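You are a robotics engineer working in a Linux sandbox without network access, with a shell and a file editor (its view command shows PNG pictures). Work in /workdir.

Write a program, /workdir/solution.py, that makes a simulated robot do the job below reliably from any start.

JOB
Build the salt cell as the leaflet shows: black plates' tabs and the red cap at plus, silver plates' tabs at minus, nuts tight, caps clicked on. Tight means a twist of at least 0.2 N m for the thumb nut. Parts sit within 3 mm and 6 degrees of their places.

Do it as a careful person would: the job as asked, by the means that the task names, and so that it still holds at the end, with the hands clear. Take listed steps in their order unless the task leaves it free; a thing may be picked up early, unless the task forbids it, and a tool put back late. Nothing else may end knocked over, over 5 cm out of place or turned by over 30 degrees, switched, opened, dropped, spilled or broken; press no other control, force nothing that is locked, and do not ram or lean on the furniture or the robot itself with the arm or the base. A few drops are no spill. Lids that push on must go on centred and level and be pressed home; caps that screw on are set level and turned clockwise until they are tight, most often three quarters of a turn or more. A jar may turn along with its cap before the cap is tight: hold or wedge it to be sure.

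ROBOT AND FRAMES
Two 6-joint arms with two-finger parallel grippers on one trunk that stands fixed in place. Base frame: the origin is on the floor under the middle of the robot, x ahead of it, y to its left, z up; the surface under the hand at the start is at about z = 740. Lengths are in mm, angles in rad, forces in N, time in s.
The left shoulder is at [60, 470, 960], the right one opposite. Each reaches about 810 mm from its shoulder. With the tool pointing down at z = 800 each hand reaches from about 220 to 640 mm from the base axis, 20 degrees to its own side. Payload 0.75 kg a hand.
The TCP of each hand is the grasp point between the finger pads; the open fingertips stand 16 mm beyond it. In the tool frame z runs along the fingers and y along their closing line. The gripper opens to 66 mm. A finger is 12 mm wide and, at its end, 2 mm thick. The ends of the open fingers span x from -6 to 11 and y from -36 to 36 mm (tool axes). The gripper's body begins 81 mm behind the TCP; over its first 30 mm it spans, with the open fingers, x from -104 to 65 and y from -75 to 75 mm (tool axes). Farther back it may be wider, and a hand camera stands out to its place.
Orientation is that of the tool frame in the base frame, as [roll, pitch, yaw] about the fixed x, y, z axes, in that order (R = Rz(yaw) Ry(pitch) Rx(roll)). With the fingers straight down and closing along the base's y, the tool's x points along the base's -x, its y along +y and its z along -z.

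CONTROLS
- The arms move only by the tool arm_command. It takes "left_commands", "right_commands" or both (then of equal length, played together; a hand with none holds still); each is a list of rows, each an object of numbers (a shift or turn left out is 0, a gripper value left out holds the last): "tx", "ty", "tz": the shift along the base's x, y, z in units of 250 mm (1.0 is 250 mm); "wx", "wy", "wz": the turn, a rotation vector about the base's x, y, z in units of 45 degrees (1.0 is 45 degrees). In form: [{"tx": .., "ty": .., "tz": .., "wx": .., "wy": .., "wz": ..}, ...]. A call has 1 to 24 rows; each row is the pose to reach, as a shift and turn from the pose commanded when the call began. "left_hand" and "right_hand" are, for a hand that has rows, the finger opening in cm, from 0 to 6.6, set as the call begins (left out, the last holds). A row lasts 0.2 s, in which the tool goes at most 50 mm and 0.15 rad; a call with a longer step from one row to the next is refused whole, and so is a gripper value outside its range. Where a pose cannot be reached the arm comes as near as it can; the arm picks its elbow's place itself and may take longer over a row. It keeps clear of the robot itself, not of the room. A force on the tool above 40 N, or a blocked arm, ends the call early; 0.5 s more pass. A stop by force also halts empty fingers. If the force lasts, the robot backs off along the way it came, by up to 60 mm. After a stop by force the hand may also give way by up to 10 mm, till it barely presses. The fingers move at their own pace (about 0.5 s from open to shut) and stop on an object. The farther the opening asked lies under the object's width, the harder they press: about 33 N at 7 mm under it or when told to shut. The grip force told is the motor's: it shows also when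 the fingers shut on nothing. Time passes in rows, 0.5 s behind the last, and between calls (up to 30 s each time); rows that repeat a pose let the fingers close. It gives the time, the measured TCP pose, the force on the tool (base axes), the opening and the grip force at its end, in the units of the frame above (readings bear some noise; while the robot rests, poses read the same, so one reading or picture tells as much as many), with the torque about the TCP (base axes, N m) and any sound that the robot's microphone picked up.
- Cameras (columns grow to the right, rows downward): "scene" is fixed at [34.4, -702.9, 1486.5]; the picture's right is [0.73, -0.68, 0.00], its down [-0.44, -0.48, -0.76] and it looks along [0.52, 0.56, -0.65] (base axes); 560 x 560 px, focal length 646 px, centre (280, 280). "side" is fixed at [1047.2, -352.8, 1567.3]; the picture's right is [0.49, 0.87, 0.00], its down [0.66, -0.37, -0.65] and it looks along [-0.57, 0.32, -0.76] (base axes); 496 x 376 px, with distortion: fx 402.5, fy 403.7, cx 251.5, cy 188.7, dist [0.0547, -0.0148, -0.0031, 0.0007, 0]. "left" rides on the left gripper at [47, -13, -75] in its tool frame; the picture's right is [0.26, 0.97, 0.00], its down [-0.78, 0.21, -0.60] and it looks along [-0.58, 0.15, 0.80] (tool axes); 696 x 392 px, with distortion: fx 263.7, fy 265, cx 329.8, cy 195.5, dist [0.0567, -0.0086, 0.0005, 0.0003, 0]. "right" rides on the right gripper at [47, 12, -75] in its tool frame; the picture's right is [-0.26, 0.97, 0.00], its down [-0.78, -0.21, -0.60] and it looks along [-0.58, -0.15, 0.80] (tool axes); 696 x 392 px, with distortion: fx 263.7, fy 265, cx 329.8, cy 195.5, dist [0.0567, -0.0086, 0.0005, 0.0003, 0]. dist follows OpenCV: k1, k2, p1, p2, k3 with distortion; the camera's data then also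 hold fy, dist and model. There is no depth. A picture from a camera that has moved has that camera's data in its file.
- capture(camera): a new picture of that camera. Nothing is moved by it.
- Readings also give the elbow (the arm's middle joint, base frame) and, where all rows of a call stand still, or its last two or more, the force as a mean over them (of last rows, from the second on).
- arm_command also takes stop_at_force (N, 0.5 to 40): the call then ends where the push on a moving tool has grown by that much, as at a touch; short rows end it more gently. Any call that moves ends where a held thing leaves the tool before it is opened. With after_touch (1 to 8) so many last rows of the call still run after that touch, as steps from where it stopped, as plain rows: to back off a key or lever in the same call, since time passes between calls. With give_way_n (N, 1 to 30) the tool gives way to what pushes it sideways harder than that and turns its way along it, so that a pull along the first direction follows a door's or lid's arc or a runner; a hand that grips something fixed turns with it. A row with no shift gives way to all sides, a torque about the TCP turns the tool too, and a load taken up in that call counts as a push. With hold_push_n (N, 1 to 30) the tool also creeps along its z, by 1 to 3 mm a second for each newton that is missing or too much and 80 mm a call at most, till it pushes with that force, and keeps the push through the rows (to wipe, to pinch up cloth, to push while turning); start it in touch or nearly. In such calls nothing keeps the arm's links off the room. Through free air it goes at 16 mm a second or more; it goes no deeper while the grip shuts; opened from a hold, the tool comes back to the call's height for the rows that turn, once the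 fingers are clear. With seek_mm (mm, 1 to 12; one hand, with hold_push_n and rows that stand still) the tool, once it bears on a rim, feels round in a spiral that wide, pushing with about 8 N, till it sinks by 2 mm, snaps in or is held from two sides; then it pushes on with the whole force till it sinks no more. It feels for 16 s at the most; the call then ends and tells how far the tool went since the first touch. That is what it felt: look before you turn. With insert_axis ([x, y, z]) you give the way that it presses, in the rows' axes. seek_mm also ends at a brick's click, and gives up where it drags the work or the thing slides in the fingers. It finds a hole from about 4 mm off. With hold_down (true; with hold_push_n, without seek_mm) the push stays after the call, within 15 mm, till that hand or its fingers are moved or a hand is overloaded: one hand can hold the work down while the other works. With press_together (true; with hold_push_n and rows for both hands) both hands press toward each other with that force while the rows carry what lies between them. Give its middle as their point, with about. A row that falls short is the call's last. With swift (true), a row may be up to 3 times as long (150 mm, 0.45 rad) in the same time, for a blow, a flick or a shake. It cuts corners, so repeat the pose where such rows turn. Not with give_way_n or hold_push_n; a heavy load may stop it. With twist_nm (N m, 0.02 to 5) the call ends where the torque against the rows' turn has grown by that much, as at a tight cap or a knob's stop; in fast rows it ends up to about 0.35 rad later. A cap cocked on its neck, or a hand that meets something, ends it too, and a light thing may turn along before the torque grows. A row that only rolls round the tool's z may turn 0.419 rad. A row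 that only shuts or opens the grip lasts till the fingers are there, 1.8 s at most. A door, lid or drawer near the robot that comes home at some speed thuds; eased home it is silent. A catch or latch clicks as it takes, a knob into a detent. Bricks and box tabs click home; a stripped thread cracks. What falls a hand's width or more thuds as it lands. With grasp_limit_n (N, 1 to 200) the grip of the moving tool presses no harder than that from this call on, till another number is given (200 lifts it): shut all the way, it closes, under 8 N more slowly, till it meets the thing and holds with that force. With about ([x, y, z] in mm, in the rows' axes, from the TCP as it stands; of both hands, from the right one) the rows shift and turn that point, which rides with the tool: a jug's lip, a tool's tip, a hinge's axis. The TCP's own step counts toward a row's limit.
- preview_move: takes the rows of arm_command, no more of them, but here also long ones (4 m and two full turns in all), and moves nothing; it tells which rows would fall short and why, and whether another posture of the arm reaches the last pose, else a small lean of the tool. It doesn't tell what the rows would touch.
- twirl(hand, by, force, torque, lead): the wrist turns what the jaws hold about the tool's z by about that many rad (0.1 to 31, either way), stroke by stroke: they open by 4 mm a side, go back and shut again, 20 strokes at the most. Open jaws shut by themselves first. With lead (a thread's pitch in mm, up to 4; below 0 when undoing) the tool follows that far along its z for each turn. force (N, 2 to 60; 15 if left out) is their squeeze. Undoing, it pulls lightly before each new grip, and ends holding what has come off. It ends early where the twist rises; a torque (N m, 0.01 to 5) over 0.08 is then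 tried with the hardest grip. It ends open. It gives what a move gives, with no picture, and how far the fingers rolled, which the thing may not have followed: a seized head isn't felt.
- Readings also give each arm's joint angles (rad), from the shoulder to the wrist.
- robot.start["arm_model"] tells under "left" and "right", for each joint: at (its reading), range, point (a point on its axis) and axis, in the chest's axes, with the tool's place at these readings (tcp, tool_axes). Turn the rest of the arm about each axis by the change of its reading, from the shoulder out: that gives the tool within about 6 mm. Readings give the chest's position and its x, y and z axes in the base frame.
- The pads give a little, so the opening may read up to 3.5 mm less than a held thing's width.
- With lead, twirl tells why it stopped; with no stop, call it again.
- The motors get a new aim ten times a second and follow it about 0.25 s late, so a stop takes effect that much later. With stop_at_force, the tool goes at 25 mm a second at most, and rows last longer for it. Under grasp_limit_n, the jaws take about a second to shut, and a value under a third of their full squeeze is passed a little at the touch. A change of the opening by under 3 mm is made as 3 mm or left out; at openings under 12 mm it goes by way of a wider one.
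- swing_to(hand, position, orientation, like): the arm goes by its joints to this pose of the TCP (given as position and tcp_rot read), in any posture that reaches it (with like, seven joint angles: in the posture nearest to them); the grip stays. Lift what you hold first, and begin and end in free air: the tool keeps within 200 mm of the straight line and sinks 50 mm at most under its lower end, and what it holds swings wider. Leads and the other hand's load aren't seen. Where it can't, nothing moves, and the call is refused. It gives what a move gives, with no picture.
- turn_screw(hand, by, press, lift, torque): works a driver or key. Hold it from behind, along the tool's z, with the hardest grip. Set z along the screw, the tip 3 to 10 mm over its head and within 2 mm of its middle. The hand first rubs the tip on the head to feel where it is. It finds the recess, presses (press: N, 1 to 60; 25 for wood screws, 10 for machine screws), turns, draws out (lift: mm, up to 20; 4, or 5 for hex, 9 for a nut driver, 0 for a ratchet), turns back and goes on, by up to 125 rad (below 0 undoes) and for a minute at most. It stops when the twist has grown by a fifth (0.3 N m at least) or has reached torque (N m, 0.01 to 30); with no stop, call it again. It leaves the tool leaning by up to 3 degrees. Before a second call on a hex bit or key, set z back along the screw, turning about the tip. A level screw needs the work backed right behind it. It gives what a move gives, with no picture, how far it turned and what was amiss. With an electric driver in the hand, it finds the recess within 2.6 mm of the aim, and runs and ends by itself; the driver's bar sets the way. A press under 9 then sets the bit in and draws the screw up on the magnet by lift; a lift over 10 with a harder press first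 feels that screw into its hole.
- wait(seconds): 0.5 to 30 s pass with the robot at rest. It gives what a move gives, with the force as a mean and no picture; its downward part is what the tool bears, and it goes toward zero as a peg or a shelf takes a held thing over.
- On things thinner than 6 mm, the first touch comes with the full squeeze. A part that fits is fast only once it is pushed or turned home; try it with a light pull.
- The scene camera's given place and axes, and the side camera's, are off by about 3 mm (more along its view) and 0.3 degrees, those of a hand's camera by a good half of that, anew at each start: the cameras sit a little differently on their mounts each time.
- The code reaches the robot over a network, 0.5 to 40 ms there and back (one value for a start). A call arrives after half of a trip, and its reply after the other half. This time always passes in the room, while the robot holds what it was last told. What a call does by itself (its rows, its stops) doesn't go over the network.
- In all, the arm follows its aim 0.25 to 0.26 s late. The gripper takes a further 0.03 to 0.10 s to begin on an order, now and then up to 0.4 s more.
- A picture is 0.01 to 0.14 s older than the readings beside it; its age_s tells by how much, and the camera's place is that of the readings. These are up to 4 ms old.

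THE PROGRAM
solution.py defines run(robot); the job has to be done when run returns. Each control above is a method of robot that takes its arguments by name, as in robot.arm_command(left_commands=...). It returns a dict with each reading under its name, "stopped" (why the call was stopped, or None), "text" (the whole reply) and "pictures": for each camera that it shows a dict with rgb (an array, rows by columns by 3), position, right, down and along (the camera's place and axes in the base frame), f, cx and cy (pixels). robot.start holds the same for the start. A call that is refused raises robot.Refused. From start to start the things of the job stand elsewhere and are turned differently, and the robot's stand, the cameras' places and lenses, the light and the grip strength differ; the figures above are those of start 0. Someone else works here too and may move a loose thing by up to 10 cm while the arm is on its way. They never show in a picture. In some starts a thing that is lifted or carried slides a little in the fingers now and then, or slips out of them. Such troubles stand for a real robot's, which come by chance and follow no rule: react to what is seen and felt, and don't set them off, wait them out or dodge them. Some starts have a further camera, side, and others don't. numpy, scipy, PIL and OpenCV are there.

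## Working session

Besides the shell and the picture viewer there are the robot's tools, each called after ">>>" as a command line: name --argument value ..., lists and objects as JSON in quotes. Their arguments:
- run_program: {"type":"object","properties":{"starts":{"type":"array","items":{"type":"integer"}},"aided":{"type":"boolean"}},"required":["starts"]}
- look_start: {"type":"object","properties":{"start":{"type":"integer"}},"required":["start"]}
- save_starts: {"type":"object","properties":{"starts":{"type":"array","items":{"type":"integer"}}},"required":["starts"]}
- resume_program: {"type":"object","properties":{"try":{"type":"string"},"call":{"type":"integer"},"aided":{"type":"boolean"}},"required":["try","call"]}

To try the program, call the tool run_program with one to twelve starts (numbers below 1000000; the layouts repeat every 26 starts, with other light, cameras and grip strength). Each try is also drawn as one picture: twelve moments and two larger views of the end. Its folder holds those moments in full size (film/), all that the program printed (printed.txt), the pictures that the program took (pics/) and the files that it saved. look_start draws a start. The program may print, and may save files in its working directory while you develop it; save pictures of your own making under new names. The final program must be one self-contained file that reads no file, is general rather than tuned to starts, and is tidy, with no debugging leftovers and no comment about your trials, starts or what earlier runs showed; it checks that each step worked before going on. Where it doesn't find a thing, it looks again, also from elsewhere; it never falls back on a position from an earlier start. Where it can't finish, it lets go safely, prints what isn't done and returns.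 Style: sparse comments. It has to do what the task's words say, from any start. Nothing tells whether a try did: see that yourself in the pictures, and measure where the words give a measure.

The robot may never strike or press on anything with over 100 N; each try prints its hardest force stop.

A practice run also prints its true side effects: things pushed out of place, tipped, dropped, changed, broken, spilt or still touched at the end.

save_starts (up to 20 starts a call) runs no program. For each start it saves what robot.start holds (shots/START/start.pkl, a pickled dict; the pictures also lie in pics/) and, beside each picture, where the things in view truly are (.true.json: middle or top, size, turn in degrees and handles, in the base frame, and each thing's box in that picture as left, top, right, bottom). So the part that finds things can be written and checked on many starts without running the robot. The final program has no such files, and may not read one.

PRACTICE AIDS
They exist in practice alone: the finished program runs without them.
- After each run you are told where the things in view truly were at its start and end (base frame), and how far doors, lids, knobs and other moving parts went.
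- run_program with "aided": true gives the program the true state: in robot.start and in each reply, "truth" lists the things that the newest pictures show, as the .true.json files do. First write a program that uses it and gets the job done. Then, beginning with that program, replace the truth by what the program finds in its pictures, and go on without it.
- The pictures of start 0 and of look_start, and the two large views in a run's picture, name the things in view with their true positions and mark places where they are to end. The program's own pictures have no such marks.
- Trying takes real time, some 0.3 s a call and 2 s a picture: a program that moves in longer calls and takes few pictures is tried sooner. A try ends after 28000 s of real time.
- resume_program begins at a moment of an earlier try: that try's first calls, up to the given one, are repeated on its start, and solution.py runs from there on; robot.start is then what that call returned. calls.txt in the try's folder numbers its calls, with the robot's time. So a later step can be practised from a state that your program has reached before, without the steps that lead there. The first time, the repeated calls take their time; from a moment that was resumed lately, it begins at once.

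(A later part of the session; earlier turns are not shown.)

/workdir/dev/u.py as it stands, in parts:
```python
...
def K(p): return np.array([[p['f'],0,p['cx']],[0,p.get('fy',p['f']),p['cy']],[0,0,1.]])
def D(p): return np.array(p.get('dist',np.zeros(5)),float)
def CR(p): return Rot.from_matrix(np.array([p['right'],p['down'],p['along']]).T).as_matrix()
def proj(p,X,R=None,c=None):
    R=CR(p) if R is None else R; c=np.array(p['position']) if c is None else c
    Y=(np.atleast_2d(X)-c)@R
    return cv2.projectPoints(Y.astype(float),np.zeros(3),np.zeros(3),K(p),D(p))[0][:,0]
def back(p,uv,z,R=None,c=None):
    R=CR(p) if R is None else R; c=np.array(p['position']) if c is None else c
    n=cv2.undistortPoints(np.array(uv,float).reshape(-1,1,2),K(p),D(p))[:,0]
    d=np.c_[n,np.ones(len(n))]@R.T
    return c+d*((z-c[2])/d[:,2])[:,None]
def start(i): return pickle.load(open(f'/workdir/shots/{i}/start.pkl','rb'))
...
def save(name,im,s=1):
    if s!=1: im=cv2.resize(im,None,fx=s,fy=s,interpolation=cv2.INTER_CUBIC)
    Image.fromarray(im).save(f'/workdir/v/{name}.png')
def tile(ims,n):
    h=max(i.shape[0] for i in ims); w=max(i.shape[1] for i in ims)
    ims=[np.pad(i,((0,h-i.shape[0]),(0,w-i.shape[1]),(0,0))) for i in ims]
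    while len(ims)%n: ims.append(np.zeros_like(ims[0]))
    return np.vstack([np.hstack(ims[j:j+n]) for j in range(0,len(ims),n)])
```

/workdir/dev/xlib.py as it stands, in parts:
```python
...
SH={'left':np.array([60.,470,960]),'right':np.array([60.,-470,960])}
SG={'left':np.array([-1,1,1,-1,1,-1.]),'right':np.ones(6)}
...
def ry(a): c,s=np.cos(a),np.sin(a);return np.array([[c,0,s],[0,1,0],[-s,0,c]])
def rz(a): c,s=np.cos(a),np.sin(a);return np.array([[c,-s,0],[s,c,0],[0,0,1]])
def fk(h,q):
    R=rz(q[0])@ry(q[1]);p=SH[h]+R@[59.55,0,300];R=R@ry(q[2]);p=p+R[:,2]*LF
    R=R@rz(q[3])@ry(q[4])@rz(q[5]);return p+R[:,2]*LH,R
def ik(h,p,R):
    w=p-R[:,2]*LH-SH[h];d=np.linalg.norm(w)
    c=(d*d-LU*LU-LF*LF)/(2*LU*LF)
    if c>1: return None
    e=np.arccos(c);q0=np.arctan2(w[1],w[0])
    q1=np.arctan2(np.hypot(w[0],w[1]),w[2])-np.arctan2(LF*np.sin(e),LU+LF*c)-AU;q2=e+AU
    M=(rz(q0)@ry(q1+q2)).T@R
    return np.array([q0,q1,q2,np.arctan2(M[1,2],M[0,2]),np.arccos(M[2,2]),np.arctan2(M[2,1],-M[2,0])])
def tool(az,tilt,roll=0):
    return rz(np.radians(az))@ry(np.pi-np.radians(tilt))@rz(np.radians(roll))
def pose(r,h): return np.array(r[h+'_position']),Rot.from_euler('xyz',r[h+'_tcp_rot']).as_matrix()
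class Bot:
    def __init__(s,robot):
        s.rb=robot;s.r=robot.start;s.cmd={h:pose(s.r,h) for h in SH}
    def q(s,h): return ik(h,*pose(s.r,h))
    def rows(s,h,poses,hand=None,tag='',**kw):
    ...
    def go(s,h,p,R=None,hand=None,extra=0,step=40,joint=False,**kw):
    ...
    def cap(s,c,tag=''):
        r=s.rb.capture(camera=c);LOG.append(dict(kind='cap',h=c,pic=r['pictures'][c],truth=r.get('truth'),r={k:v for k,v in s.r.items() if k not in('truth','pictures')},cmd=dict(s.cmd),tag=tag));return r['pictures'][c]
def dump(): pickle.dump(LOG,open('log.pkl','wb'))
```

View /workdir/v/a.png

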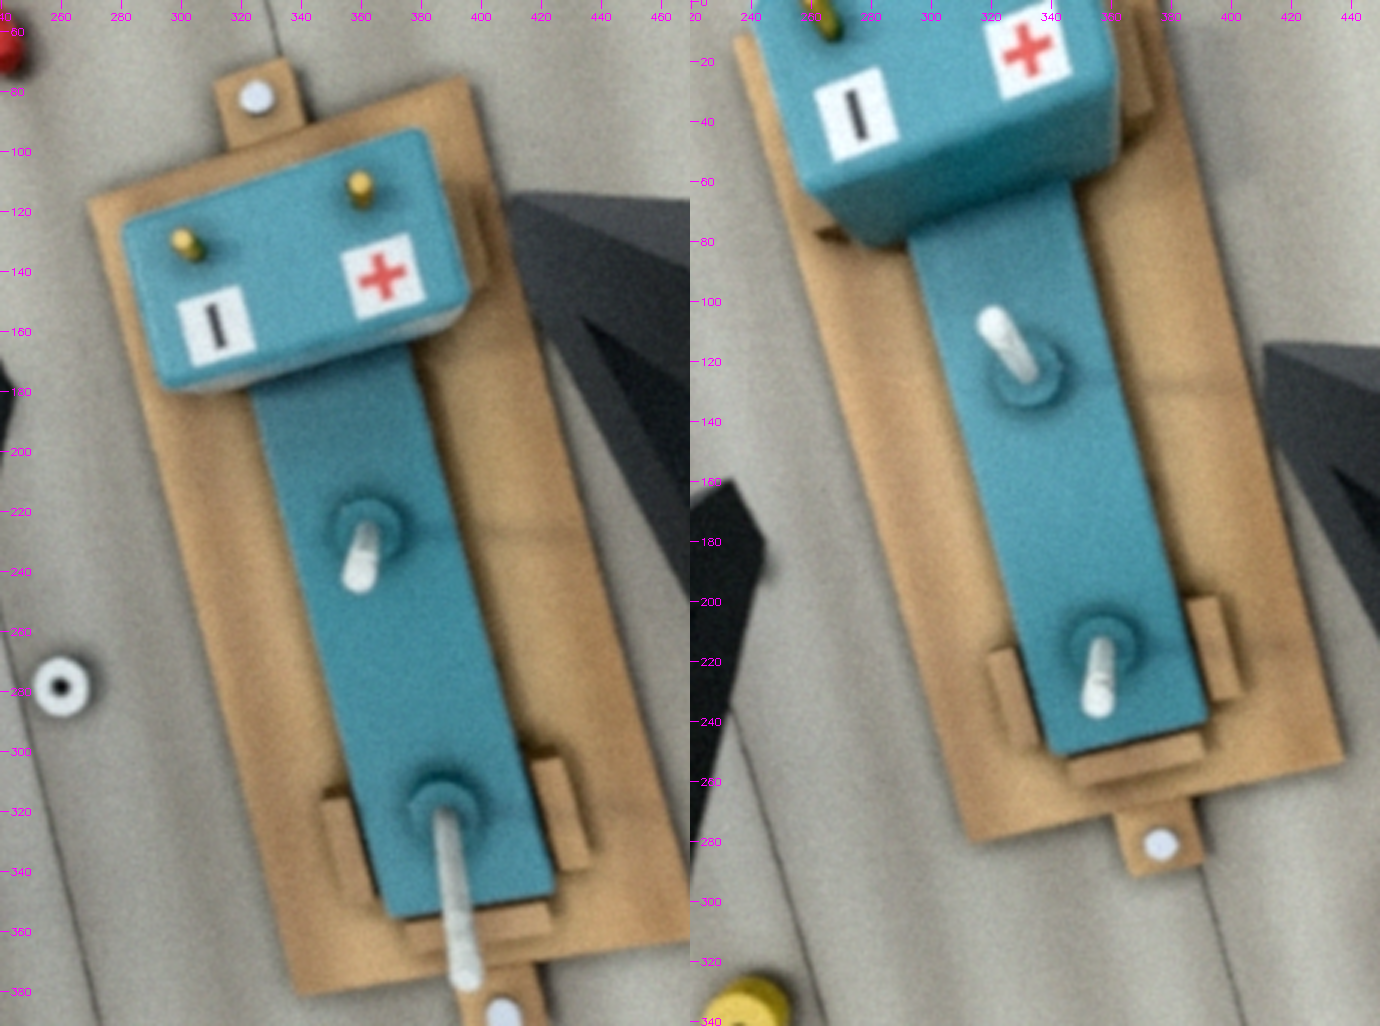

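View /workdir/v/b.png

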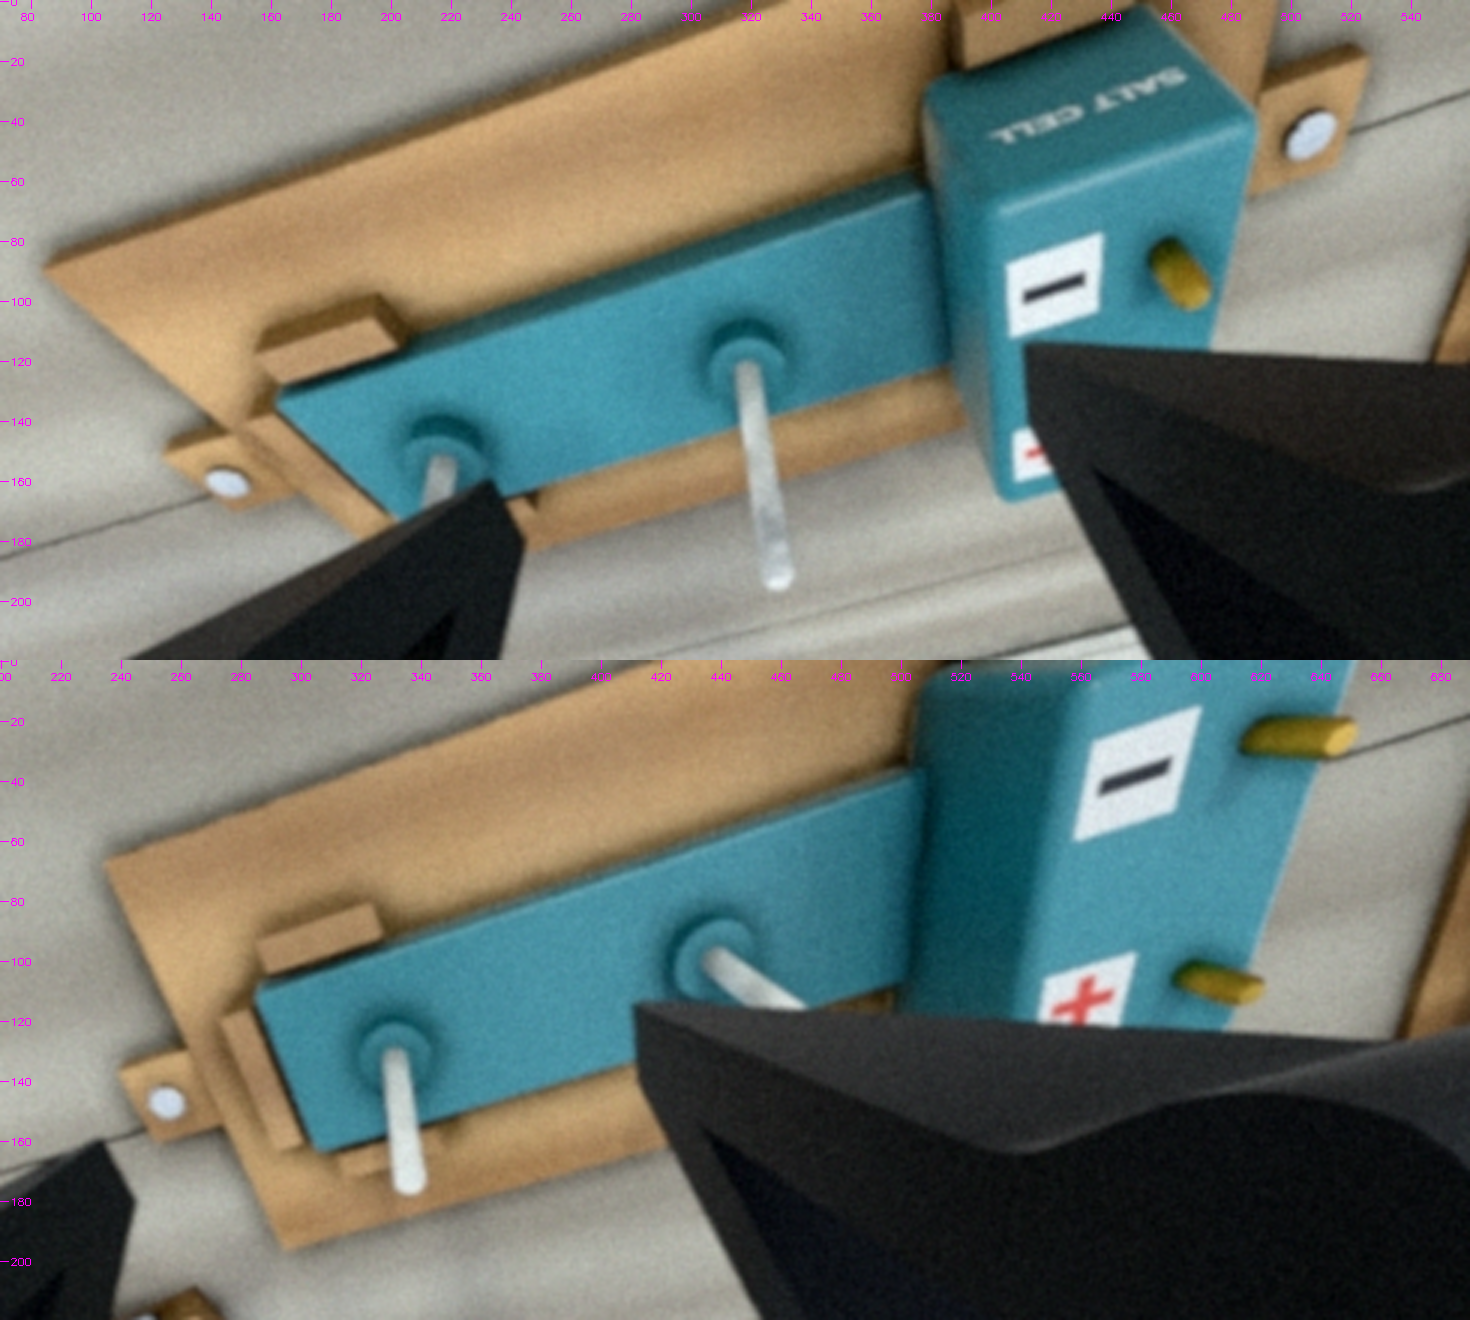

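```bash
cd /workdir/dev; cat > ba0.py <<'E'
from u import *
from scipy.optimize import least_squares
L=pickle.load(open('/workdir/runs/005_start7/log.pkl','rb'))
P=[l['pic'] for l in L if l['kind']=='cap' and l['h']=='right']
def cv(d,x0,y0,ox=0,oy=0): return {k:((v[0]-ox)/3+x0-.5,(v[1]-oy)/3+y0-.5) for k,v in d.items()}
obs={9:cv(dict(bmp=(88,200),bpp=(466,75),bmm=(297,997),sp=(256,96),pmt=(182,240),pmb=(196,252),ppt=(360,183),ppb=(362,198),m1=(177,303),m2=(238,286),m3=(256,349),m4=(193,367),p1=(340,253),p2=(407,234),p3=(426,300),p4=(357,319),r1t=(358,576),r1b=(367,530),r2t=(466,975),r2b=(445,812),em=(388,917),ep=(555,893),ring=(61,686)),240,50),
8:cv(dict(bmm=(970,843),bpm=(1346,762),sm=(1160,844),m1=(814,88),m2=(879,68),m3=(899,140),m4=(834,161),p1=(984,24),p3=(1072,78),p4=(1004,100),r1t=(992,320),r1b=(1026,372),r2t=(1098,702),r2b=(1102,645),em=(1052,756),ep=(1208,720),pmb=(832,30)),220,0,690),
5:cv(dict(bmm=(44,265),sm=(227,482),sp=(1310,134),m4=(1006,263),m1=(1104,233),m2=(1100,310),m3=(1010,338),pmt=(1190,292),pmb=(1166,256),r1t=(777,578),r1b=(747,368),r2b=(444,460),em=(276,402)),70,0),
4:cv(dict(bmm=(105,863),bpm=(287,1250),sm=(167,1103),m4=(1092,742),m1=(1201,706),m2=(1176,810),m3=(1073,842),p1=(1137,952),p4=(1043,980),pmt=(1340,737),pmb=(1256,738),ppt=(1246,990),ppb=(1188,976),r2t=(410,1182),r2b=(395,1055),r1b=(714,958),em=(256,990),ep=(318,1152)),200,0,0,660)}
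names=sorted({k for o in obs.values() for k in o});names=[n for n in names if sum(n in o for o in obs.values())>=2]
X0={}
for n in names:
    A=np.zeros((3,3));b=np.zeros(3)
    for i,o in obs.items():
        if n in o:
            d=back(P[i],[o[n]],740)[0]-P[i]['position'];d/=np.linalg.norm(d);M=np.eye(3)-np.outer(d,d);A+=M;b+=M@P[i]['position']
    X0[n]=np.linalg.solve(A,b)
ids=list(obs)
def res(x):
    X=dict(zip(names,x[24:].reshape(-1,3)));r=[]
    for j,i in enumerate(ids):
        R=Rot.from_rotvec(x[j*6:j*6+3]/100).as_matrix()@CR(P[i]);c=P[i]['position']+x[j*6+3:j*6+6]
        ns=[n for n in names if n in obs[i]]
        r+=list((proj(P[i],np.array([X[n] for n in ns]),R,c)-[obs[i][n] for n in ns]).ravel())
        r+=list(x[j*6:j*6+6]*.02)
    r+=[X['em'][2]-X['ep'][2],X['bmm'][2]-X['bpm'][2],X['r1t'][2]-X['r2t'][2],X['sm'][2]-X['sp'][2],X['r1b'][0]-X['r2b'][0],X['r1b'][1]-X['r2b'][1]-80,X['bmm'][2]-746]
    return np.array(r)
r=least_squares(res,np.r_[np.zeros(24),np.array([X0[n] for n in names]).ravel()],loss='soft_l1')
print(np.sqrt(np.mean(r.fun**2)));x=r.x
X=dict(zip(names,x[24:].reshape(-1,3)));o=(X['r1b']+X['r2b'])/2;o[2]=740;print(o)
for n in names:print(n,X[n]-o)
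for j,i in enumerate(ids):print(i,np.degrees(x[j*6:j*6+3]/100),x[j*6+3:j*6+6])
j=0;print(back(P[9],[obs[9][k] for k in('bmp','bpp')],746,Rot.from_rotvec(x[:3]/100).as_matrix()@CR(P[9]),P[9]['position']+x[3:6])-o)
pickle.dump((o,{i:(Rot.from_rotvec(x[j*6:j*6+3]/100).as_matrix()@CR(P[i]),P[i]['position']+x[j*6+3:j*6+6]) for j,i in enumerate(ids)}),open('ba0.pkl','wb'))
E
python3 ba0.py
```

```text
0.29994304268157096
[ 544.79 -197.18  740.  ]
bmm [-60.01 -94.76   6.  ]
bpm [ 59.93 -94.79   6.01]
em [-23.92 -69.11  18.37]
ep [ 23.33 -69.82  18.33]
m1 [-28.06 109.49  59.05]
m2 [-12.26 109.5   58.74]
m3 [-12.23  93.2   58.64]
m4 [-28.38  93.09  59.04]
p1 [ 13.67 109.53  58.28]
p3 [29.96 93.14 56.49]
p4 [13.71 93.05 58.12]
pmb [-19.95 119.94  58.99]
pmt [-20.49 120.    72.05]
ppb [ 22.05 120.21  58.36]
ppt [ 21.78 120.6   70.13]
r1b [-0.01 39.99 26.33]
r1t [ 0.69 39.38 89.91]
r2b [  0.01 -39.99  25.43]
r2t [  0.59 -40.14  89.72]
sm [  -0.13 -107.52    7.74]
sp [  0.46 173.47   7.68]
9 [ 3.31  0.07 -2.88] [ 1.53 -5.36  3.25]
8 [ 3.13 -0.26 -2.87] [ 1.2  -4.65  2.29]
5 [ 3.4   2.18 -1.66] [0.36 4.45 3.74]
4 [ 2.83  0.01 -2.08] [-3.1   5.55 -0.12]
[[-59.97 160.77   6.  ]
 [ 61.19 159.53   6.  ]]
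```

```bash
cd /workdir/dev; cat > e3.py <<'E'
def run(robot):
    b=Bot(robot)
    rng=np.random.default_rng(1)
    body=np.array([[x,y,z] for x in(-104,65) for y in(-75,75) for z in(-81,-111)]+[[0,0,16]])
    park={'left':[300,480,1000],'right':[300,-480,1000]}
    for h in SH: b.go(h,park[h],tool(0,0),joint=True)
    for w in (6.6,5,3.5,2.4,1.7,0,6.6):
        for h in SH:
            b.go(h,park[h],hand=w,extra=4); b.cap(h,'finger')
    amp=np.array([.02,.04,.025,.04,.03,.04])
    for h in('right','left'):
        sg=1 if h=='left' else -1
        C=[]
        while len(C)<26:
            tgt=np.array([rng.uniform(480,620),rng.uniform(-60,300) if sg>0 else rng.uniform(-420,20),750])
            rad=np.degrees(np.arctan2(*(tgt-SH[h])[1::-1]))
            R=tool(rad+rng.uniform(-70,70),rng.uniform(0,50),rng.choice([0,180,180,rng.uniform(-180,180)]))
            look=R@[-.58,0,.8]
            if look[2]>-.6: continue
            p=tgt-look*rng.uniform(170,290)-R@[47,0,-75]
            q=ik(h,p,R)
            if q is None or q[2]<.8 or q[4]<.25 or q[4]>1.9 or abs(q[5])>2.9 or abs(q[3])>1.6 or (body@R.T+p)[:,2].min()<865 or p[0]>610: continue
            C.append(q)
        C.sort(key=lambda q:q[5])
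        for q in C:
            p,R=fk(h,q);p0,R0=b.cmd[h]
            if abs(ik(h,p0,R0)[5]-q[5])>.5 or abs(ik(h,p0,R0)[3]-q[3])>.8:
                mid=(ik(h,p0,R0)+q)/2; mid[1]-=.15
                b.go(h,*fk(h,mid),joint=True)
            s=rng.choice([-1,1],6)
            b.go(h,*fk(h,q-s*amp),joint=True,tag='big')
            b.rows(h,[fk(h,q+s*amp*k) for k in(0,.5,1)],tag='small'); b.cap(h,'cal')
            b.rows(h,[fk(h,q+s*amp*k) for k in(0,-.5,-1)],tag='small'); b.cap(h,'cal')
        mid=(ik(h,*b.cmd[h])+ik(h,np.array(park[h],float),tool(0,0)))/2; mid[1]-=.15
        b.go(h,*fk(h,mid),joint=True)
        b.go(h,park[h],tool(0,0),joint=True)
    b.cap('scene','clear');b.cap('side','clear')
    dump()
E
sed -i "s/s.cmd={h:pose(s.r,h) for h in SH}/s.cmd={h:(pose(s.r,h)[0],tool(0,0)) for h in SH}/" xlib.py
cat xlib.py e3.py > ../solution.py
```

```text
(no output)
```

>>> run_program --starts '[7,19,0]' --aided true

```text
start 7: the program ran to its end; ended at 282 s after 302 calls; force stops 0; side effects: none; picture: runs/006_start7/film.png
truly, at the start (base frame, mm): anode plate middle [590.0, 226.0, 755.0], turned -174.0 degrees; spacer ring middle [375.0, -15.0, 744.0], turned 43.0 degrees; spacer ring middle [580.0, -507.0, 744.0], turned 58.0 degrees; cathode plate middle [695.0, -354.0, 755.0], turned -169.0 degrees; spacer ring middle [477.0, 100.0, 744.0], turned 4.0 degrees; spacer ring middle [434.0, -501.0, 744.0], turned 39.0 degrees; anode plate middle [598.0, 147.0, 755.0], turned -174.0 degrees; spacer ring middle [379.0, 215.0, 744.0], turned 123.0 degrees; spacer ring middle [349.0, -106.0, 744.0], turned 163.0 degrees; cathode plate middle [711.0, -432.0, 755.0], turned -169.0 degrees; spacer ring middle [359.0,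 90.0, 744.0], turned -49.0 degrees; spacer ring middle [440.0, -187.0, 744.0], turned -49.0 degrees; anode plate middle [607.0, 67.0, 755.0], turned -174.0 degrees; clamp bar middle [716.0, -513.0, 758.0], turned 11.0 degrees; thumb nut middle [343.0, -215.0, 747.0], turned -107.0 degrees; thumb nut middle [399.0, -336.0, 747.0], turned -29.0 degrees
truly, at the end (base frame, mm): anode plate middle [590.0, 226.0, 755.0], turned -174.0 degrees; spacer ring middle [375.0, -15.0, 744.0], turned 43.0 degrees; spacer ring middle [580.0, -507.0, 744.0], turned 58.0 degrees; cathode plate middle [695.0, -354.0, 755.0], turned -169.0 degrees; spacer ring middle [477.0, 100.0, 744.0], turned 4.0 degrees; spacer ring middle [434.0, -501.0, 744.0], turned 39.0 degrees; anode plate middle [598.0, 147.0, 755.0], turned -174.0 degrees; spacer ring middle [379.0, 215.0, 744.0], turned 123.0 degrees; spacer ring middle [349.0, -106.0, 744.0], turned 163.0 degrees; cathode plate middle [711.0, -432.0, 755.0], turned -169.0 degrees; spacer ring middle [359.0, 90.0, 744.0], turned -49.0 degrees; spacer ring middle [440.0, -187.0, 744.0], turned -49.0 degrees; anode plate middle [607.0, 67.0, 755.0], turned -174.0 degrees; clamp bar middle [716.0, -513.0, 758.0], turned 11.0 degrees; thumb nut middle [343.0, -215.0, 747.0], turned -107.0 degrees; thumb nut middle [399.0, -336.0, 747.0], turned -29.0 degrees

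start 19: the program ran to its end; ended at 277 s after 302 calls; force stops 0; side effects: none; picture: runs/006_start19/film.png
truly, at the start (base frame, mm): anode plate middle [697.0, 348.0, 755.0], turned 164.0 degrees; spacer ring middle [547.0, 237.0, 744.0], turned 20.0 degrees; spacer ring middle [379.0, -209.0, 744.0], turned -40.0 degrees; cathode plate middle [658.0, -254.0, 755.0], turned 176.0 degrees; spacer ring middle [505.0, 353.0, 744.0], turned 85.0 degrees; spacer ring middle [400.0, 49.0, 744.0], turned -70.0 degrees; anode plate middle [675.0, 271.0, 755.0], turned 164.0 degrees; spacer ring middle [420.0, 8.0, 744.0], turned -25.0 degrees; spacer ring middle [546.0, -301.0, 744.0], turned 73.0 degrees; cathode plate middle [653.0, -334.0, 755.0], turned 176.0 degrees; spacer ring middle [452.0, 190.0, 744.0], turned 8.0 degrees; spacer ring middle [480.0, -230.0, 744.0], turned 134.0 degrees; anode plate middle [653.0, 194.0, 755.0], turned 164.0 degrees; clamp bar middle [637.0, -413.0, 758.0], turned -4.0 degrees; thumb nut middle [515.0, -9.0, 747.0], turned -109.0 degrees; thumb nut middle [467.0, -83.0, 747.0], turned 32.0 degrees
truly, at the end (base frame, mm): anode plate middle [697.0, 348.0, 755.0], turned 164.0 degrees; spacer ring middle [547.0, 237.0, 744.0], turned 20.0 degrees; spacer ring middle [379.0, -209.0, 744.0], turned -40.0 degrees; cathode plate middle [658.0, -254.0, 755.0], turned 176.0 degrees; spacer ring middle [505.0, 353.0, 744.0], turned 85.0 degrees; spacer ring middle [400.0, 49.0, 744.0], turned -70.0 degrees; anode plate middle [675.0, 271.0, 755.0], turned 164.0 degrees; spacer ring middle [420.0, 8.0, 744.0], turned -25.0 degrees; spacer ring middle [546.0, -301.0, 744.0], turned 73.0 degrees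; cathode plate middle [653.0, -334.0, 755.0], turned 176.0 degrees; spacer ring middle [452.0, 190.0, 744.0], turned 8.0 degrees; spacer ring middle [480.0, -230.0, 744.0], turned 134.0 degrees; anode plate middle [653.0, 194.0, 755.0], turned 164.0 degrees; clamp bar middle [637.0, -413.0, 758.0], turned -4.0 degrees; thumb nut middle [515.0, -9.0, 747.0], turned -109.0 degrees; thumb nut middle [467.0, -83.0, 747.0], turned 32.0 degrees

start 0: the program ran to its end; ended at 285 s after 302 calls; force stops 0; side effects: none; picture: runs/006_start0/film.png
truly, at the start (base frame, mm): anode plate middle [658.0, 278.0, 755.0], turned 163.0 degrees; spacer ring middle [442.0, 304.0, 744.0], turned -94.0 degrees; spacer ring middle [468.0, -301.0, 744.0], turned 27.0 degrees; cathode plate middle [588.0, -279.0, 755.0], turned -172.0 degrees; spacer ring middle [323.0, -66.0, 744.0], turned 165.0 degrees; spacer ring middle [652.0, -59.0, 744.0], turned 40.0 degrees; anode plate middle [634.0, 201.0, 755.0], turned 163.0 degrees; spacer ring middle [562.0, 433.0, 744.0], turned 125.0 degrees; spacer ring middle [362.0, -323.0, 744.0], turned 5.0 degrees; cathode plate middle [599.0, -358.0, 755.0], turned -172.0 degrees; spacer ring middle [463.0, 146.0, 744.0], turned -97.0 degrees; spacer ring middle [359.0, -393.0, 744.0], turned 49.0 degrees; anode plate middle [611.0, 125.0, 755.0], turned 163.0 degrees; clamp bar middle [600.0, -439.0, 758.0], turned 8.0 degrees; thumb nut middle [425.0, -116.0, 747.0], turned -53.0 degrees; thumb nut middle [445.0, -197.0, 747.0], turned 143.0 degrees
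truly, at the end (base frame, mm): anode plate middle [658.0, 278.0, 755.0], turned 163.0 degrees; spacer ring middle [442.0, 304.0, 744.0], turned -94.0 degrees; spacer ring middle [468.0, -301.0, 744.0], turned 27.0 degrees; cathode plate middle [588.0, -279.0, 755.0], turned -172.0 degrees; spacer ring middle [323.0, -66.0, 744.0], turned 165.0 degrees; spacer ring middle [652.0, -59.0, 744.0], turned 40.0 degrees; anode plate middle [634.0, 201.0, 755.0], turned 163.0 degrees; spacer ring middle [562.0, 433.0, 744.0], turned 125.0 degrees; spacer ring middle [362.0, -323.0, 744.0], turned 5.0 degrees; cathode plate middle [599.0, -358.0, 755.0], turned -172.0 degrees; spacer ring middle [463.0, 146.0, 744.0], turned -97.0 degrees; spacer ring middle [359.0, -393.0, 744.0], turned 49.0 degrees; anode plate middle [611.0, 125.0, 755.0], turned 163.0 degrees; clamp bar middle [600.0, -439.0, 758.0], turned 8.0 degrees; thumb nut middle [425.0, -116.0, 747.0], turned -53.0 degrees; thumb nut middle [445.0, -197.0, 747.0], turned 143.0 degrees
```

```bash
ls /workdir/runs
```

```text
002_start1
004_start0
005_start7
006_start0
006_start19
006_start7
```

```bash
cd /workdir/dev; cat > an4.py <<'E'
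from u import *
from xlib import *
np.set_printoptions(precision=1,suppress=True,linewidth=170)
IDX=[0,1,3,4,5,6]
def qr(r,h): return np.array(r[h+'_joint angles'])[IDX]*SG[h]
def grav(q):
    # gravity torque of unit masses at elbow, wrist, and tool middle, per joint
    R0=rz(q[0]);R1=R0@ry(q[1]);pe=R1@[59.55,0,300];R2=R1@ry(q[2]);pw=pe+R2[:,2]*LF
    R3=R2@rz(q[3]);R4=R3@ry(q[4]);R5=R4@rz(q[5]);pt=pw+R5[:,2]*100
    ax=[np.array([0,0,1.]),R0[:,1],R0[:,1],R2[:,2],R3[:,1],R5[:,2]];o=[pe*0,pe*0,pe,pw,pw,pw]
    T=np.zeros((6,4))
    for j in range(6):
        for k,(p,first) in enumerate([(pe,2),(pw,3),(pt,6)]):
            if j<first: T[j,k]=np.cross(p-o[j],[0,0,-1])@ax[j]/300
        T[j,3]=np.cross(R5[:,0],[0,0,-1])@ax[j]
    return T
if __name__=='__main__':
 for st in (7,19,0):
  L=pickle.load(open(f'/workdir/runs/006_start{st}/log.pkl','rb'))
  for h in SH:
    M=[l for l in L if l['kind']=='move' and l['h']==h]
    rows=[]
    for a,b in zip(M,M[1:]):
        if b['tag']=='small':
            u=ik(h,*b['cmd']);u0=ik(h,*a['cmd']);q=qr(b['r'],h)
            rows.append((np.sign(u-u0),(u-q)*1e3,grav(q),q,(q-qr(a['r'],h))*1e3,(q-ik(h,*pose(b['r'],h)))*1e3))
    S=np.array([r[0] for r in rows]);E=np.array([r[1] for r in rows]);G=np.array([r[2] for r in rows])
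    print(st,h,'q-ik',np.mean([r[5] for r in rows],0),np.std([r[5] for r in rows],0))
    for j in range(6):
        g=G[:,j,:3]@[1,1,1]
        A=np.c_[np.ones(len(g)),g,S[:,j],S[:,j]*np.abs(g)]
        c=np.linalg.lstsq(A,E[:,j],rcond=None)[0]
        print('  ',j,c,'res',np.std(E[:,j]-A@c).round(1),'g',g.min().round(2),g.max().round(2),'half',(np.abs(E[0::2,j]-E[1::2,j])/2).mean().round(1),(np.abs(E[0::2,j]-E[1::2,j])/2).std().round(1))
E
python3 an4.py
```

```text
7 left q-ik [-0.1  0.1  0.3 -0.2 -0.7  1.2] [0.7 0.8 1.2 1.9 1.2 1.8]
   0 [1.6 0.  2.5 0. ] res 2.4 g 0.0 0.0 half 2.5 0.8
   1 [24.1 -9.5  6.5  4. ] res 4.1 g 2.88 4.88 half 23.1 2.4
   2 [ -5.4   4.7  45.2 -19.6] res 7.8 g 1.77 2.15 half 6.4 3.1
   3 [  -7.3 -156.2    3.    -2.1] res 16.9 g -0.2 0.22 half 4.6 2.3
   4 [-16.  -56.    3.7   5.9] res 9.6 g -0.0 0.24 half 4.8 2.5
   5 [ 6.4 -0.   3.7  0. ] res 24.7 g -0.0 0.0 half 4.0 3.0
7 right q-ik [-0.  -0.   0.2  0.  -0.4 -1. ] [0.7 0.8 1.2 1.6 1.3 1.7]
   0 [-3.   0.   2.8  0. ] res 2.7 g 0.0 0.0 half 2.8 0.9
   1 [ 31.8 -12.3   7.4   3.8] res 6.1 g 2.04 4.78 half 22.4 2.5
   2 [-86.5  53.7  39.4 -16.6] res 10.3 g 1.67 2.13 half 6.4 3.7
   3 [   1.2 -170.1    3.8   -1.4] res 17.1 g -0.2 0.18 half 5.1 3.2
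   4 [ -21.9 -134.5    0.    61.8] res 13.0 g -0.03 0.16 half 5.3 2.7
   5 [ 0.1  0.   1.8 -0. ] res 28.5 g -0.0 0.0 half 3.3 2.7
19 left q-ik [-0.2 -0.   0.1 -0.4 -0.6  0.9] [0.7 0.9 1.6 1.5 1.5 1.5]
   0 [2. 0. 3. 0.] res 2.8 g 0.0 0.0 half 3.0 1.0
   1 [ 29.  -12.   10.1   3.4] res 3.9 g 2.89 4.89 half 23.8 2.2
   2 [-54.   33.   25.1  -9.3] res 7.8 g 1.77 2.15 half 6.2 3.0
   3 [  -6.4 -187.3    2.1    4.8] res 18.8 g -0.19 0.22 half 4.7 2.6
   4 [-16.1 -87.4   4.6  -6.9] res 8.3 g -0.0 0.24 half 5.2 2.9
   5 [ 7.9 -0.   3.8  0. ] res 28.6 g -0.0 0.0 half 4.9 2.8
19 right q-ik [ 0.1  0.   0.3 -0.2 -0.5 -0.6] [0.7 0.7 1.3 1.7 1.4 1.6]
   0 [-1.4  0.   2.8  0. ] res 3.2 g 0.0 0.0 half 2.8 1.0
   1 [ 37.6 -12.7   4.7   4.3] res 5.6 g 2.03 4.77 half 21.2 2.7
   2 [-76.9  47.3  61.5 -28.1] res 8.8 g 1.67 2.13 half 6.6 4.0
   3 [   1.2 -190.2    5.   -11.8] res 18.0 g -0.2 0.18 half 5.7 2.3
   4 [ -23.7 -143.2    1.7   24.6] res 11.9 g -0.04 0.16 half 5.1 2.1
   5 [-2.4  0.   3.5  0. ] res 32.0 g -0.0 0.0 half 4.6 2.9
0 left q-ik [ 0.3 -0.   0.2 -0.2 -0.4  1.1] [0.7 0.9 1.4 1.7 1.2 2. ]
   0 [1.9 0.  2.8 0. ] res 2.8 g 0.0 0.0 half 2.8 1.2
   1 [ 31.9 -12.4   6.7   3.7] res 4.5 g 2.88 4.89 half 22.0 3.2
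   2 [-68.1  40.2  24.5  -8.1] res 9.1 g 1.77 2.16 half 7.9 4.3
   3 [  -4.4 -167.8    2.8   -3.7] res 15.7 g -0.19 0.22 half 4.7 2.7
   4 [-18.9 -52.3   4.4  -9.1] res 7.8 g -0.0 0.24 half 4.2 2.7
   5 [6.6 0.  4.1 0. ] res 25.3 g -0.0 0.0 half 5.1 2.4
0 right q-ik [ 0.  -0.   0.2  0.1 -0.4 -0.8] [0.7 0.7 1.1 1.6 1.4 1.5]
   0 [-0.   0.   2.2  0. ] res 3.9 g 0.0 0.0 half 2.3 1.1
   1 [17.4 -7.8 10.3  3.4] res 6.8 g 2.02 4.73 half 23.5 3.0
   2 [  2.    0.2  43.9 -19.5] res 11.4 g 1.66 2.12 half 6.4 4.0
   3 [   0.2 -123.7    3.5   -1.2] res 12.5 g -0.2 0.17 half 4.7 3.3
   4 [-15.4 -97.1  -0.6  52.8] res 12.5 g -0.04 0.15 half 4.0 2.4
   5 [ 3.4 -0.   2.3 -0. ] res 21.1 g -0.0 0.0 half 4.4 3.4
```

```bash
cd /workdir/dev; cat > an5.py <<'E'
from an4 import *
from scipy.optimize import least_squares
for st in (7,19,0):
  L=pickle.load(open(f'/workdir/runs/006_start{st}/log.pkl','rb'));s=start(st)
  for h in SH:
    M=[l for l in L if l['kind']=='move' and l['h']==h and l['tag']=='small']
    Q=np.array([qr(m['r'],h) for m in M]);G=np.array([grav(q) for q in Q])
    def res(x):
        U=np.array([ik(h,m['cmd'][0]+x[:3],m['cmd'][1]@Rot.from_rotvec(x[3:6]/1e3).as_matrix()) for m in M])
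        E=(U-Q)*1e3;C=(E[0::2]+E[1::2])/2;g=G[0::2]
        k=x[6:]
        P=np.c_[0*C[:,0],g[:,1,:3].sum(1)*k[0],g[:,2,:3].sum(1)*k[1],g[:,3,2]*k[2]+g[:,3,3]*k[5],g[:,4,2]*k[3]+g[:,4,3]*k[6],g[:,5,3]*k[4]]
        return (C-P).ravel()
    r=least_squares(res,np.zeros(13))
    print(st,h,r.x[:3],r.x[3:6],r.x[6:],r.fun.reshape(-1,6).std(0),r.fun.reshape(-1,6).mean(0),'start rot',Rot.from_matrix(tool(0,0).T@pose(s,h)[1]).as_rotvec()*1e3)
E
python3 an5.py
```

```text
7 left [-0.7  1.2  8.1] [ 7.7 -5.1  2.7] [ -6.7  -2.1 -21.5 -18.9   1.6  -0.7   1.5] [1.1 1.5 2.1 1.7 2.3 2.5] [ 0.6 -0.1  0.   0.1 -0.3  0. ] start rot [-10.6   6.    1.6]
7 right [0.5 1.1 9.6] [-8.  -5.4 -3.6] [ -6.3  -2.8 -31.5 -23.5  -8.6   1.6   0.2] [1.4 1.2 2.4 2.1 2.7 2.4] [ 0.2 -0.  -0.  -0.1 -0.1 -0. ] start rot [10.6  7.  -1.6]
19 left [-0.   0.1  7. ] [ 6.3 -8.   1.7] [ -6.6  -2.3 -18.4  -8.5   2.6  -0.7  -1.8] [1.  1.7 3.1 2.6 2.2 3.2] [ 0.2 -0.   0.  -0.1  0.1 -0. ] start rot [-3.6  9.   1.6]
19 right [ 0.1  0.2 10.5] [-7.4 -7.7  0.9] [ -6.   -3.5 -19.6 -24.6   2.    0.5   0.6] [0.7 1.4 2.5 2.3 2.1 2.5] [ 0.1  0.   0.   1.1 -0.  -0. ] start rot [11.6  7.   1.6]
0 left [ 0.7 -0.5  7.5] [ 3.7 -4.2  0.9] [ -5.8  -4.2 -26.  -17.9   1.7  -0.9   1.6] [1.7 2.9 6.4 2.3 3.8 3.5] [ 0.6 -0.  -0.  -0.4  0.1  0. ] start rot [-10.6  10.    0.6]
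0 right [-2.2 -2.   9.2] [-8.2 -4.  -2.7] [ -8.5   1.3 -20.9 -16.6  -3.7  -0.9  -1.5] [2.2 3.9 4.9 2.5 3.3 3.2] [-0.8 -0.2 -0.  -0.6 -0.2 -0. ] start rot [10.6  5.  -1.6]
```

```bash
cd /workdir/dev; cat > an6.py <<'E'
from u import *
from xlib import pose
def crop(im,x0,y0,x1,y1,s,g=20):
    c=cv2.resize(im[y0:y1,x0:x1],None,fx=s,fy=s,interpolation=cv2.INTER_CUBIC).copy()
    for x in range((x0+g-1)//g*g,x1,g): cv2.line(c,(int((x-x0+.5)*s),0),(int((x-x0+.5)*s),8),(255,0,255));cv2.putText(c,str(x),(int((x-x0)*s)-10,20),0,.35,(255,0,255))
    for y in range((y0+g-1)//g*g,y1,g): cv2.line(c,(0,int((y-y0+.5)*s)),(8,int((y-y0+.5)*s)),(255,0,255));cv2.putText(c,str(y),(10,int((y-y0)*s)+5),0,.35,(255,0,255))
    return c
if __name__=='__main__':
  L=pickle.load(open('/workdir/runs/006_start19/log.pkl','rb'))
  F=[l for l in L if l['tag']=='finger' and l['h']=='right']
  ims=[]
  for l in [F[0],F[1],F[4],F[5]]:
    p=l['pic'];im=(255*(p['rgb']/255.)**.6).astype(np.uint8);w=l['r']['right_gripper_width'];t,R=pose(l['r'],'right');print(w)
    for s in(-1,1):
        for x,z in((-6,16),(6,16),(0,0)):
            uv=proj(p,t+R@[x,s*w/2,z])[0];cv2.circle(im,tuple(np.round(uv).astype(int)),1,(255,0,0),-1)
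    ims.append(crop(im,0,0,696,392,1.25,40))
  save('a',tile(ims,2))
E
python3 an6.py
```

```text
66.0
50.2
17.2
0.0
```

View /workdir/v/a.png

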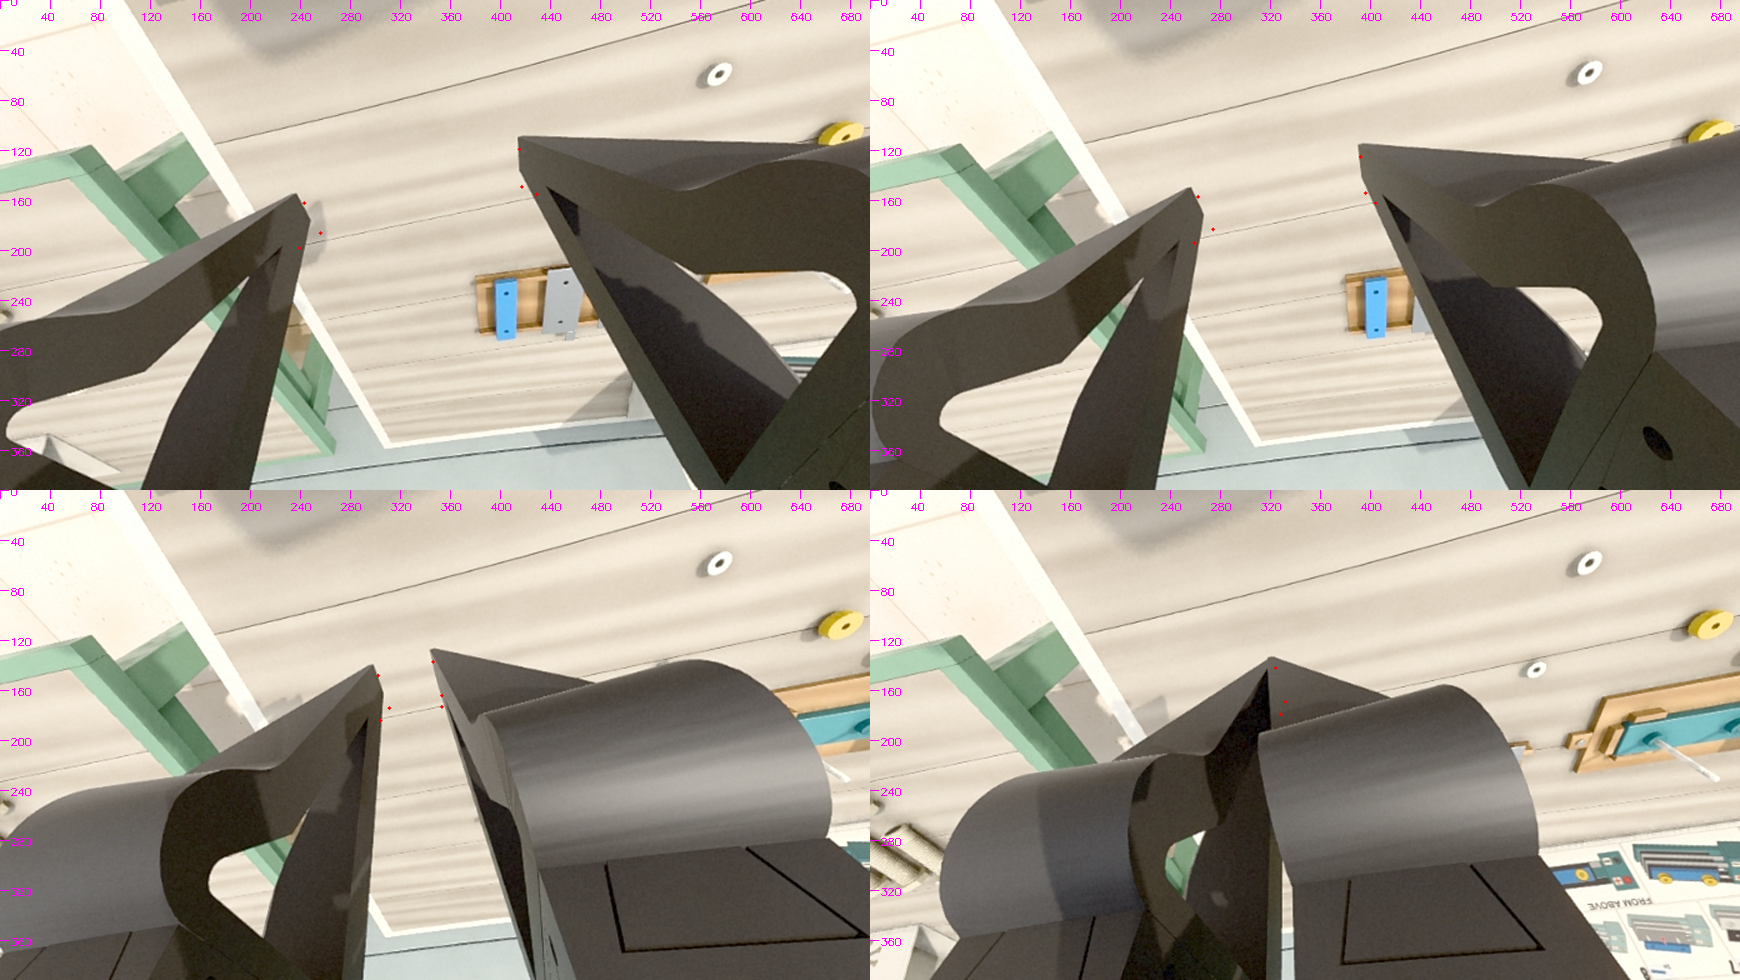

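```bash
cd /workdir/dev; cat > an7.py <<'E'
from u import *
from xlib import pose
from scipy.optimize import least_squares
from scipy import ndimage as ni
D_=[]
for si,st in enumerate((7,19,0)):
  L=pickle.load(open(f'/workdir/runs/006_start{st}/log.pkl','rb'))
  for l in L:
    if l['tag']!='finger': continue
    h=l['h'];p=l['pic'];w=l['r'][h+'_gripper_width'];t,R=pose(l['r'],h)
    if w<10: continue
    Rc=R.T@CR(p);c=R.T@(p['position']-t)
    g=cv2.GaussianBlur(p['rgb'].astype(np.float32).mean(2),(0,0),.6);G=cv2.resize(g,None,fx=4,fy=4,interpolation=cv2.INTER_LINEAR)
    bg=np.percentile(g[80:200,230:420],75);fg=np.percentile(g[80:300,130:520],15)
    m=(G<(bg+fg)/2).astype(np.uint8)
    cs=cv2.findContours(m,cv2.RETR_LIST,cv2.CHAIN_APPROX_NONE)[0];C=np.vstack([k[:,0] for k in cs if len(k)>1500])[::6]/4-.375
    n=cv2.undistortPoints(C.reshape(-1,1,2),K(p),D(p))[:,0]*264
    D_.append((si*2+(h=='right'),w,Rc,c,n))
def hull(x,s,w,Rc,c):
    a0,a1,t0,b0,b1,t1,a2,b2,i0,i1=x[:10]
    V=np.array([[a0,i0,16],[a1,i0,16],[a2,t0,16],[a0,t0,16],[b0,i1,-30],[b1,i1,-30],[b2,t1,-30],[b0,t1,-30]],float);V[:,1]=s*(V[:,1]+w/2)
    Y=(V-c)@Rc;U=Y[:,:2]/Y[:,2:]*264
    return U[cv2.convexHull(U.astype(np.float32),returnPoints=False)[:,0]],U[:4].mean(0)
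def sd(H,n):
    e=np.roll(H,-1,0)-H;nn=np.c_[e[:,1],-e[:,0]]/np.linalg.norm(e,axis=1)[:,None]
    return ((n[:,None]-H[None])*nn[None]).sum(2).max(1)
x=np.r_[-3,9,2,-10,18,25,9,18,0,0,np.zeros(18)]
for it,lim in enumerate((10,5,2.5,1.5)):
    sel=[]
    for k,w,Rc,c,n in D_:
        for s in(-1,1):
            H,tip=hull(x,s,w,Rc,c+x[10+3*k:13+3*k]);d=sd(H,n);ok=(abs(d)<lim)&(np.linalg.norm(n-tip,axis=1)<(100 if w>30 else 50))
            sel.append((k,s,w,Rc,c,n[ok]))
    def res(x): return np.concatenate([sd(hull(x,s,w,Rc,c+x[10+3*k:13+3*k])[0],n) for k,s,w,Rc,c,n in sel]+[x[10:]*.5,x[10:].reshape(-1,3).mean(0)*5,[(x[6]-x[1])*.3,(x[7]-x[4])*.1]])
    r=least_squares(res,x,loss='soft_l1',f_scale=.5);x=r.x
    print(x[:10],np.std(r.fun),len(r.fun))
print(x[10:].reshape(-1,3));print(np.array([[d[3] for d in D_ if d[0]==k][0] for k in range(6)]))
E
python3 an7.py
```

```text
[ -2.18   8.07   1.83 -17.4   17.28  21.49   7.62  17.28   0.16   4.  ] 2.7043233604287953 7736
[ -2.27   7.96   1.95 -17.88  17.08  21.44   7.53  17.08   0.21   4.32] 0.8325022335319134 8358
[ -2.28   7.91   2.06 -17.85  17.15  21.21   7.5   17.15   0.21   4.34] 0.5746572634446241 8183
[ -2.28   7.9    2.06 -17.84  17.15  21.21   7.48  17.15   0.21   4.34] 0.5180984070267777 8036
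[[-0.16 -2.55  0.98]
 [-1.69  2.88  1.42]
 [ 0.11  1.04 -0.9 ]
 [-1.82  0.45 -0.27]
 [ 2.13  0.03 -0.43]
 [ 1.46 -0.82 -0.76]]
[[ 47.16 -11.87 -75.84]
 [ 47.52  11.79 -75.15]
 [ 47.21 -12.89 -76.38]
 [ 46.65  13.07 -75.  ]
 [ 47.62 -13.19 -76.5 ]
 [ 46.62  13.27 -75.04]]
```

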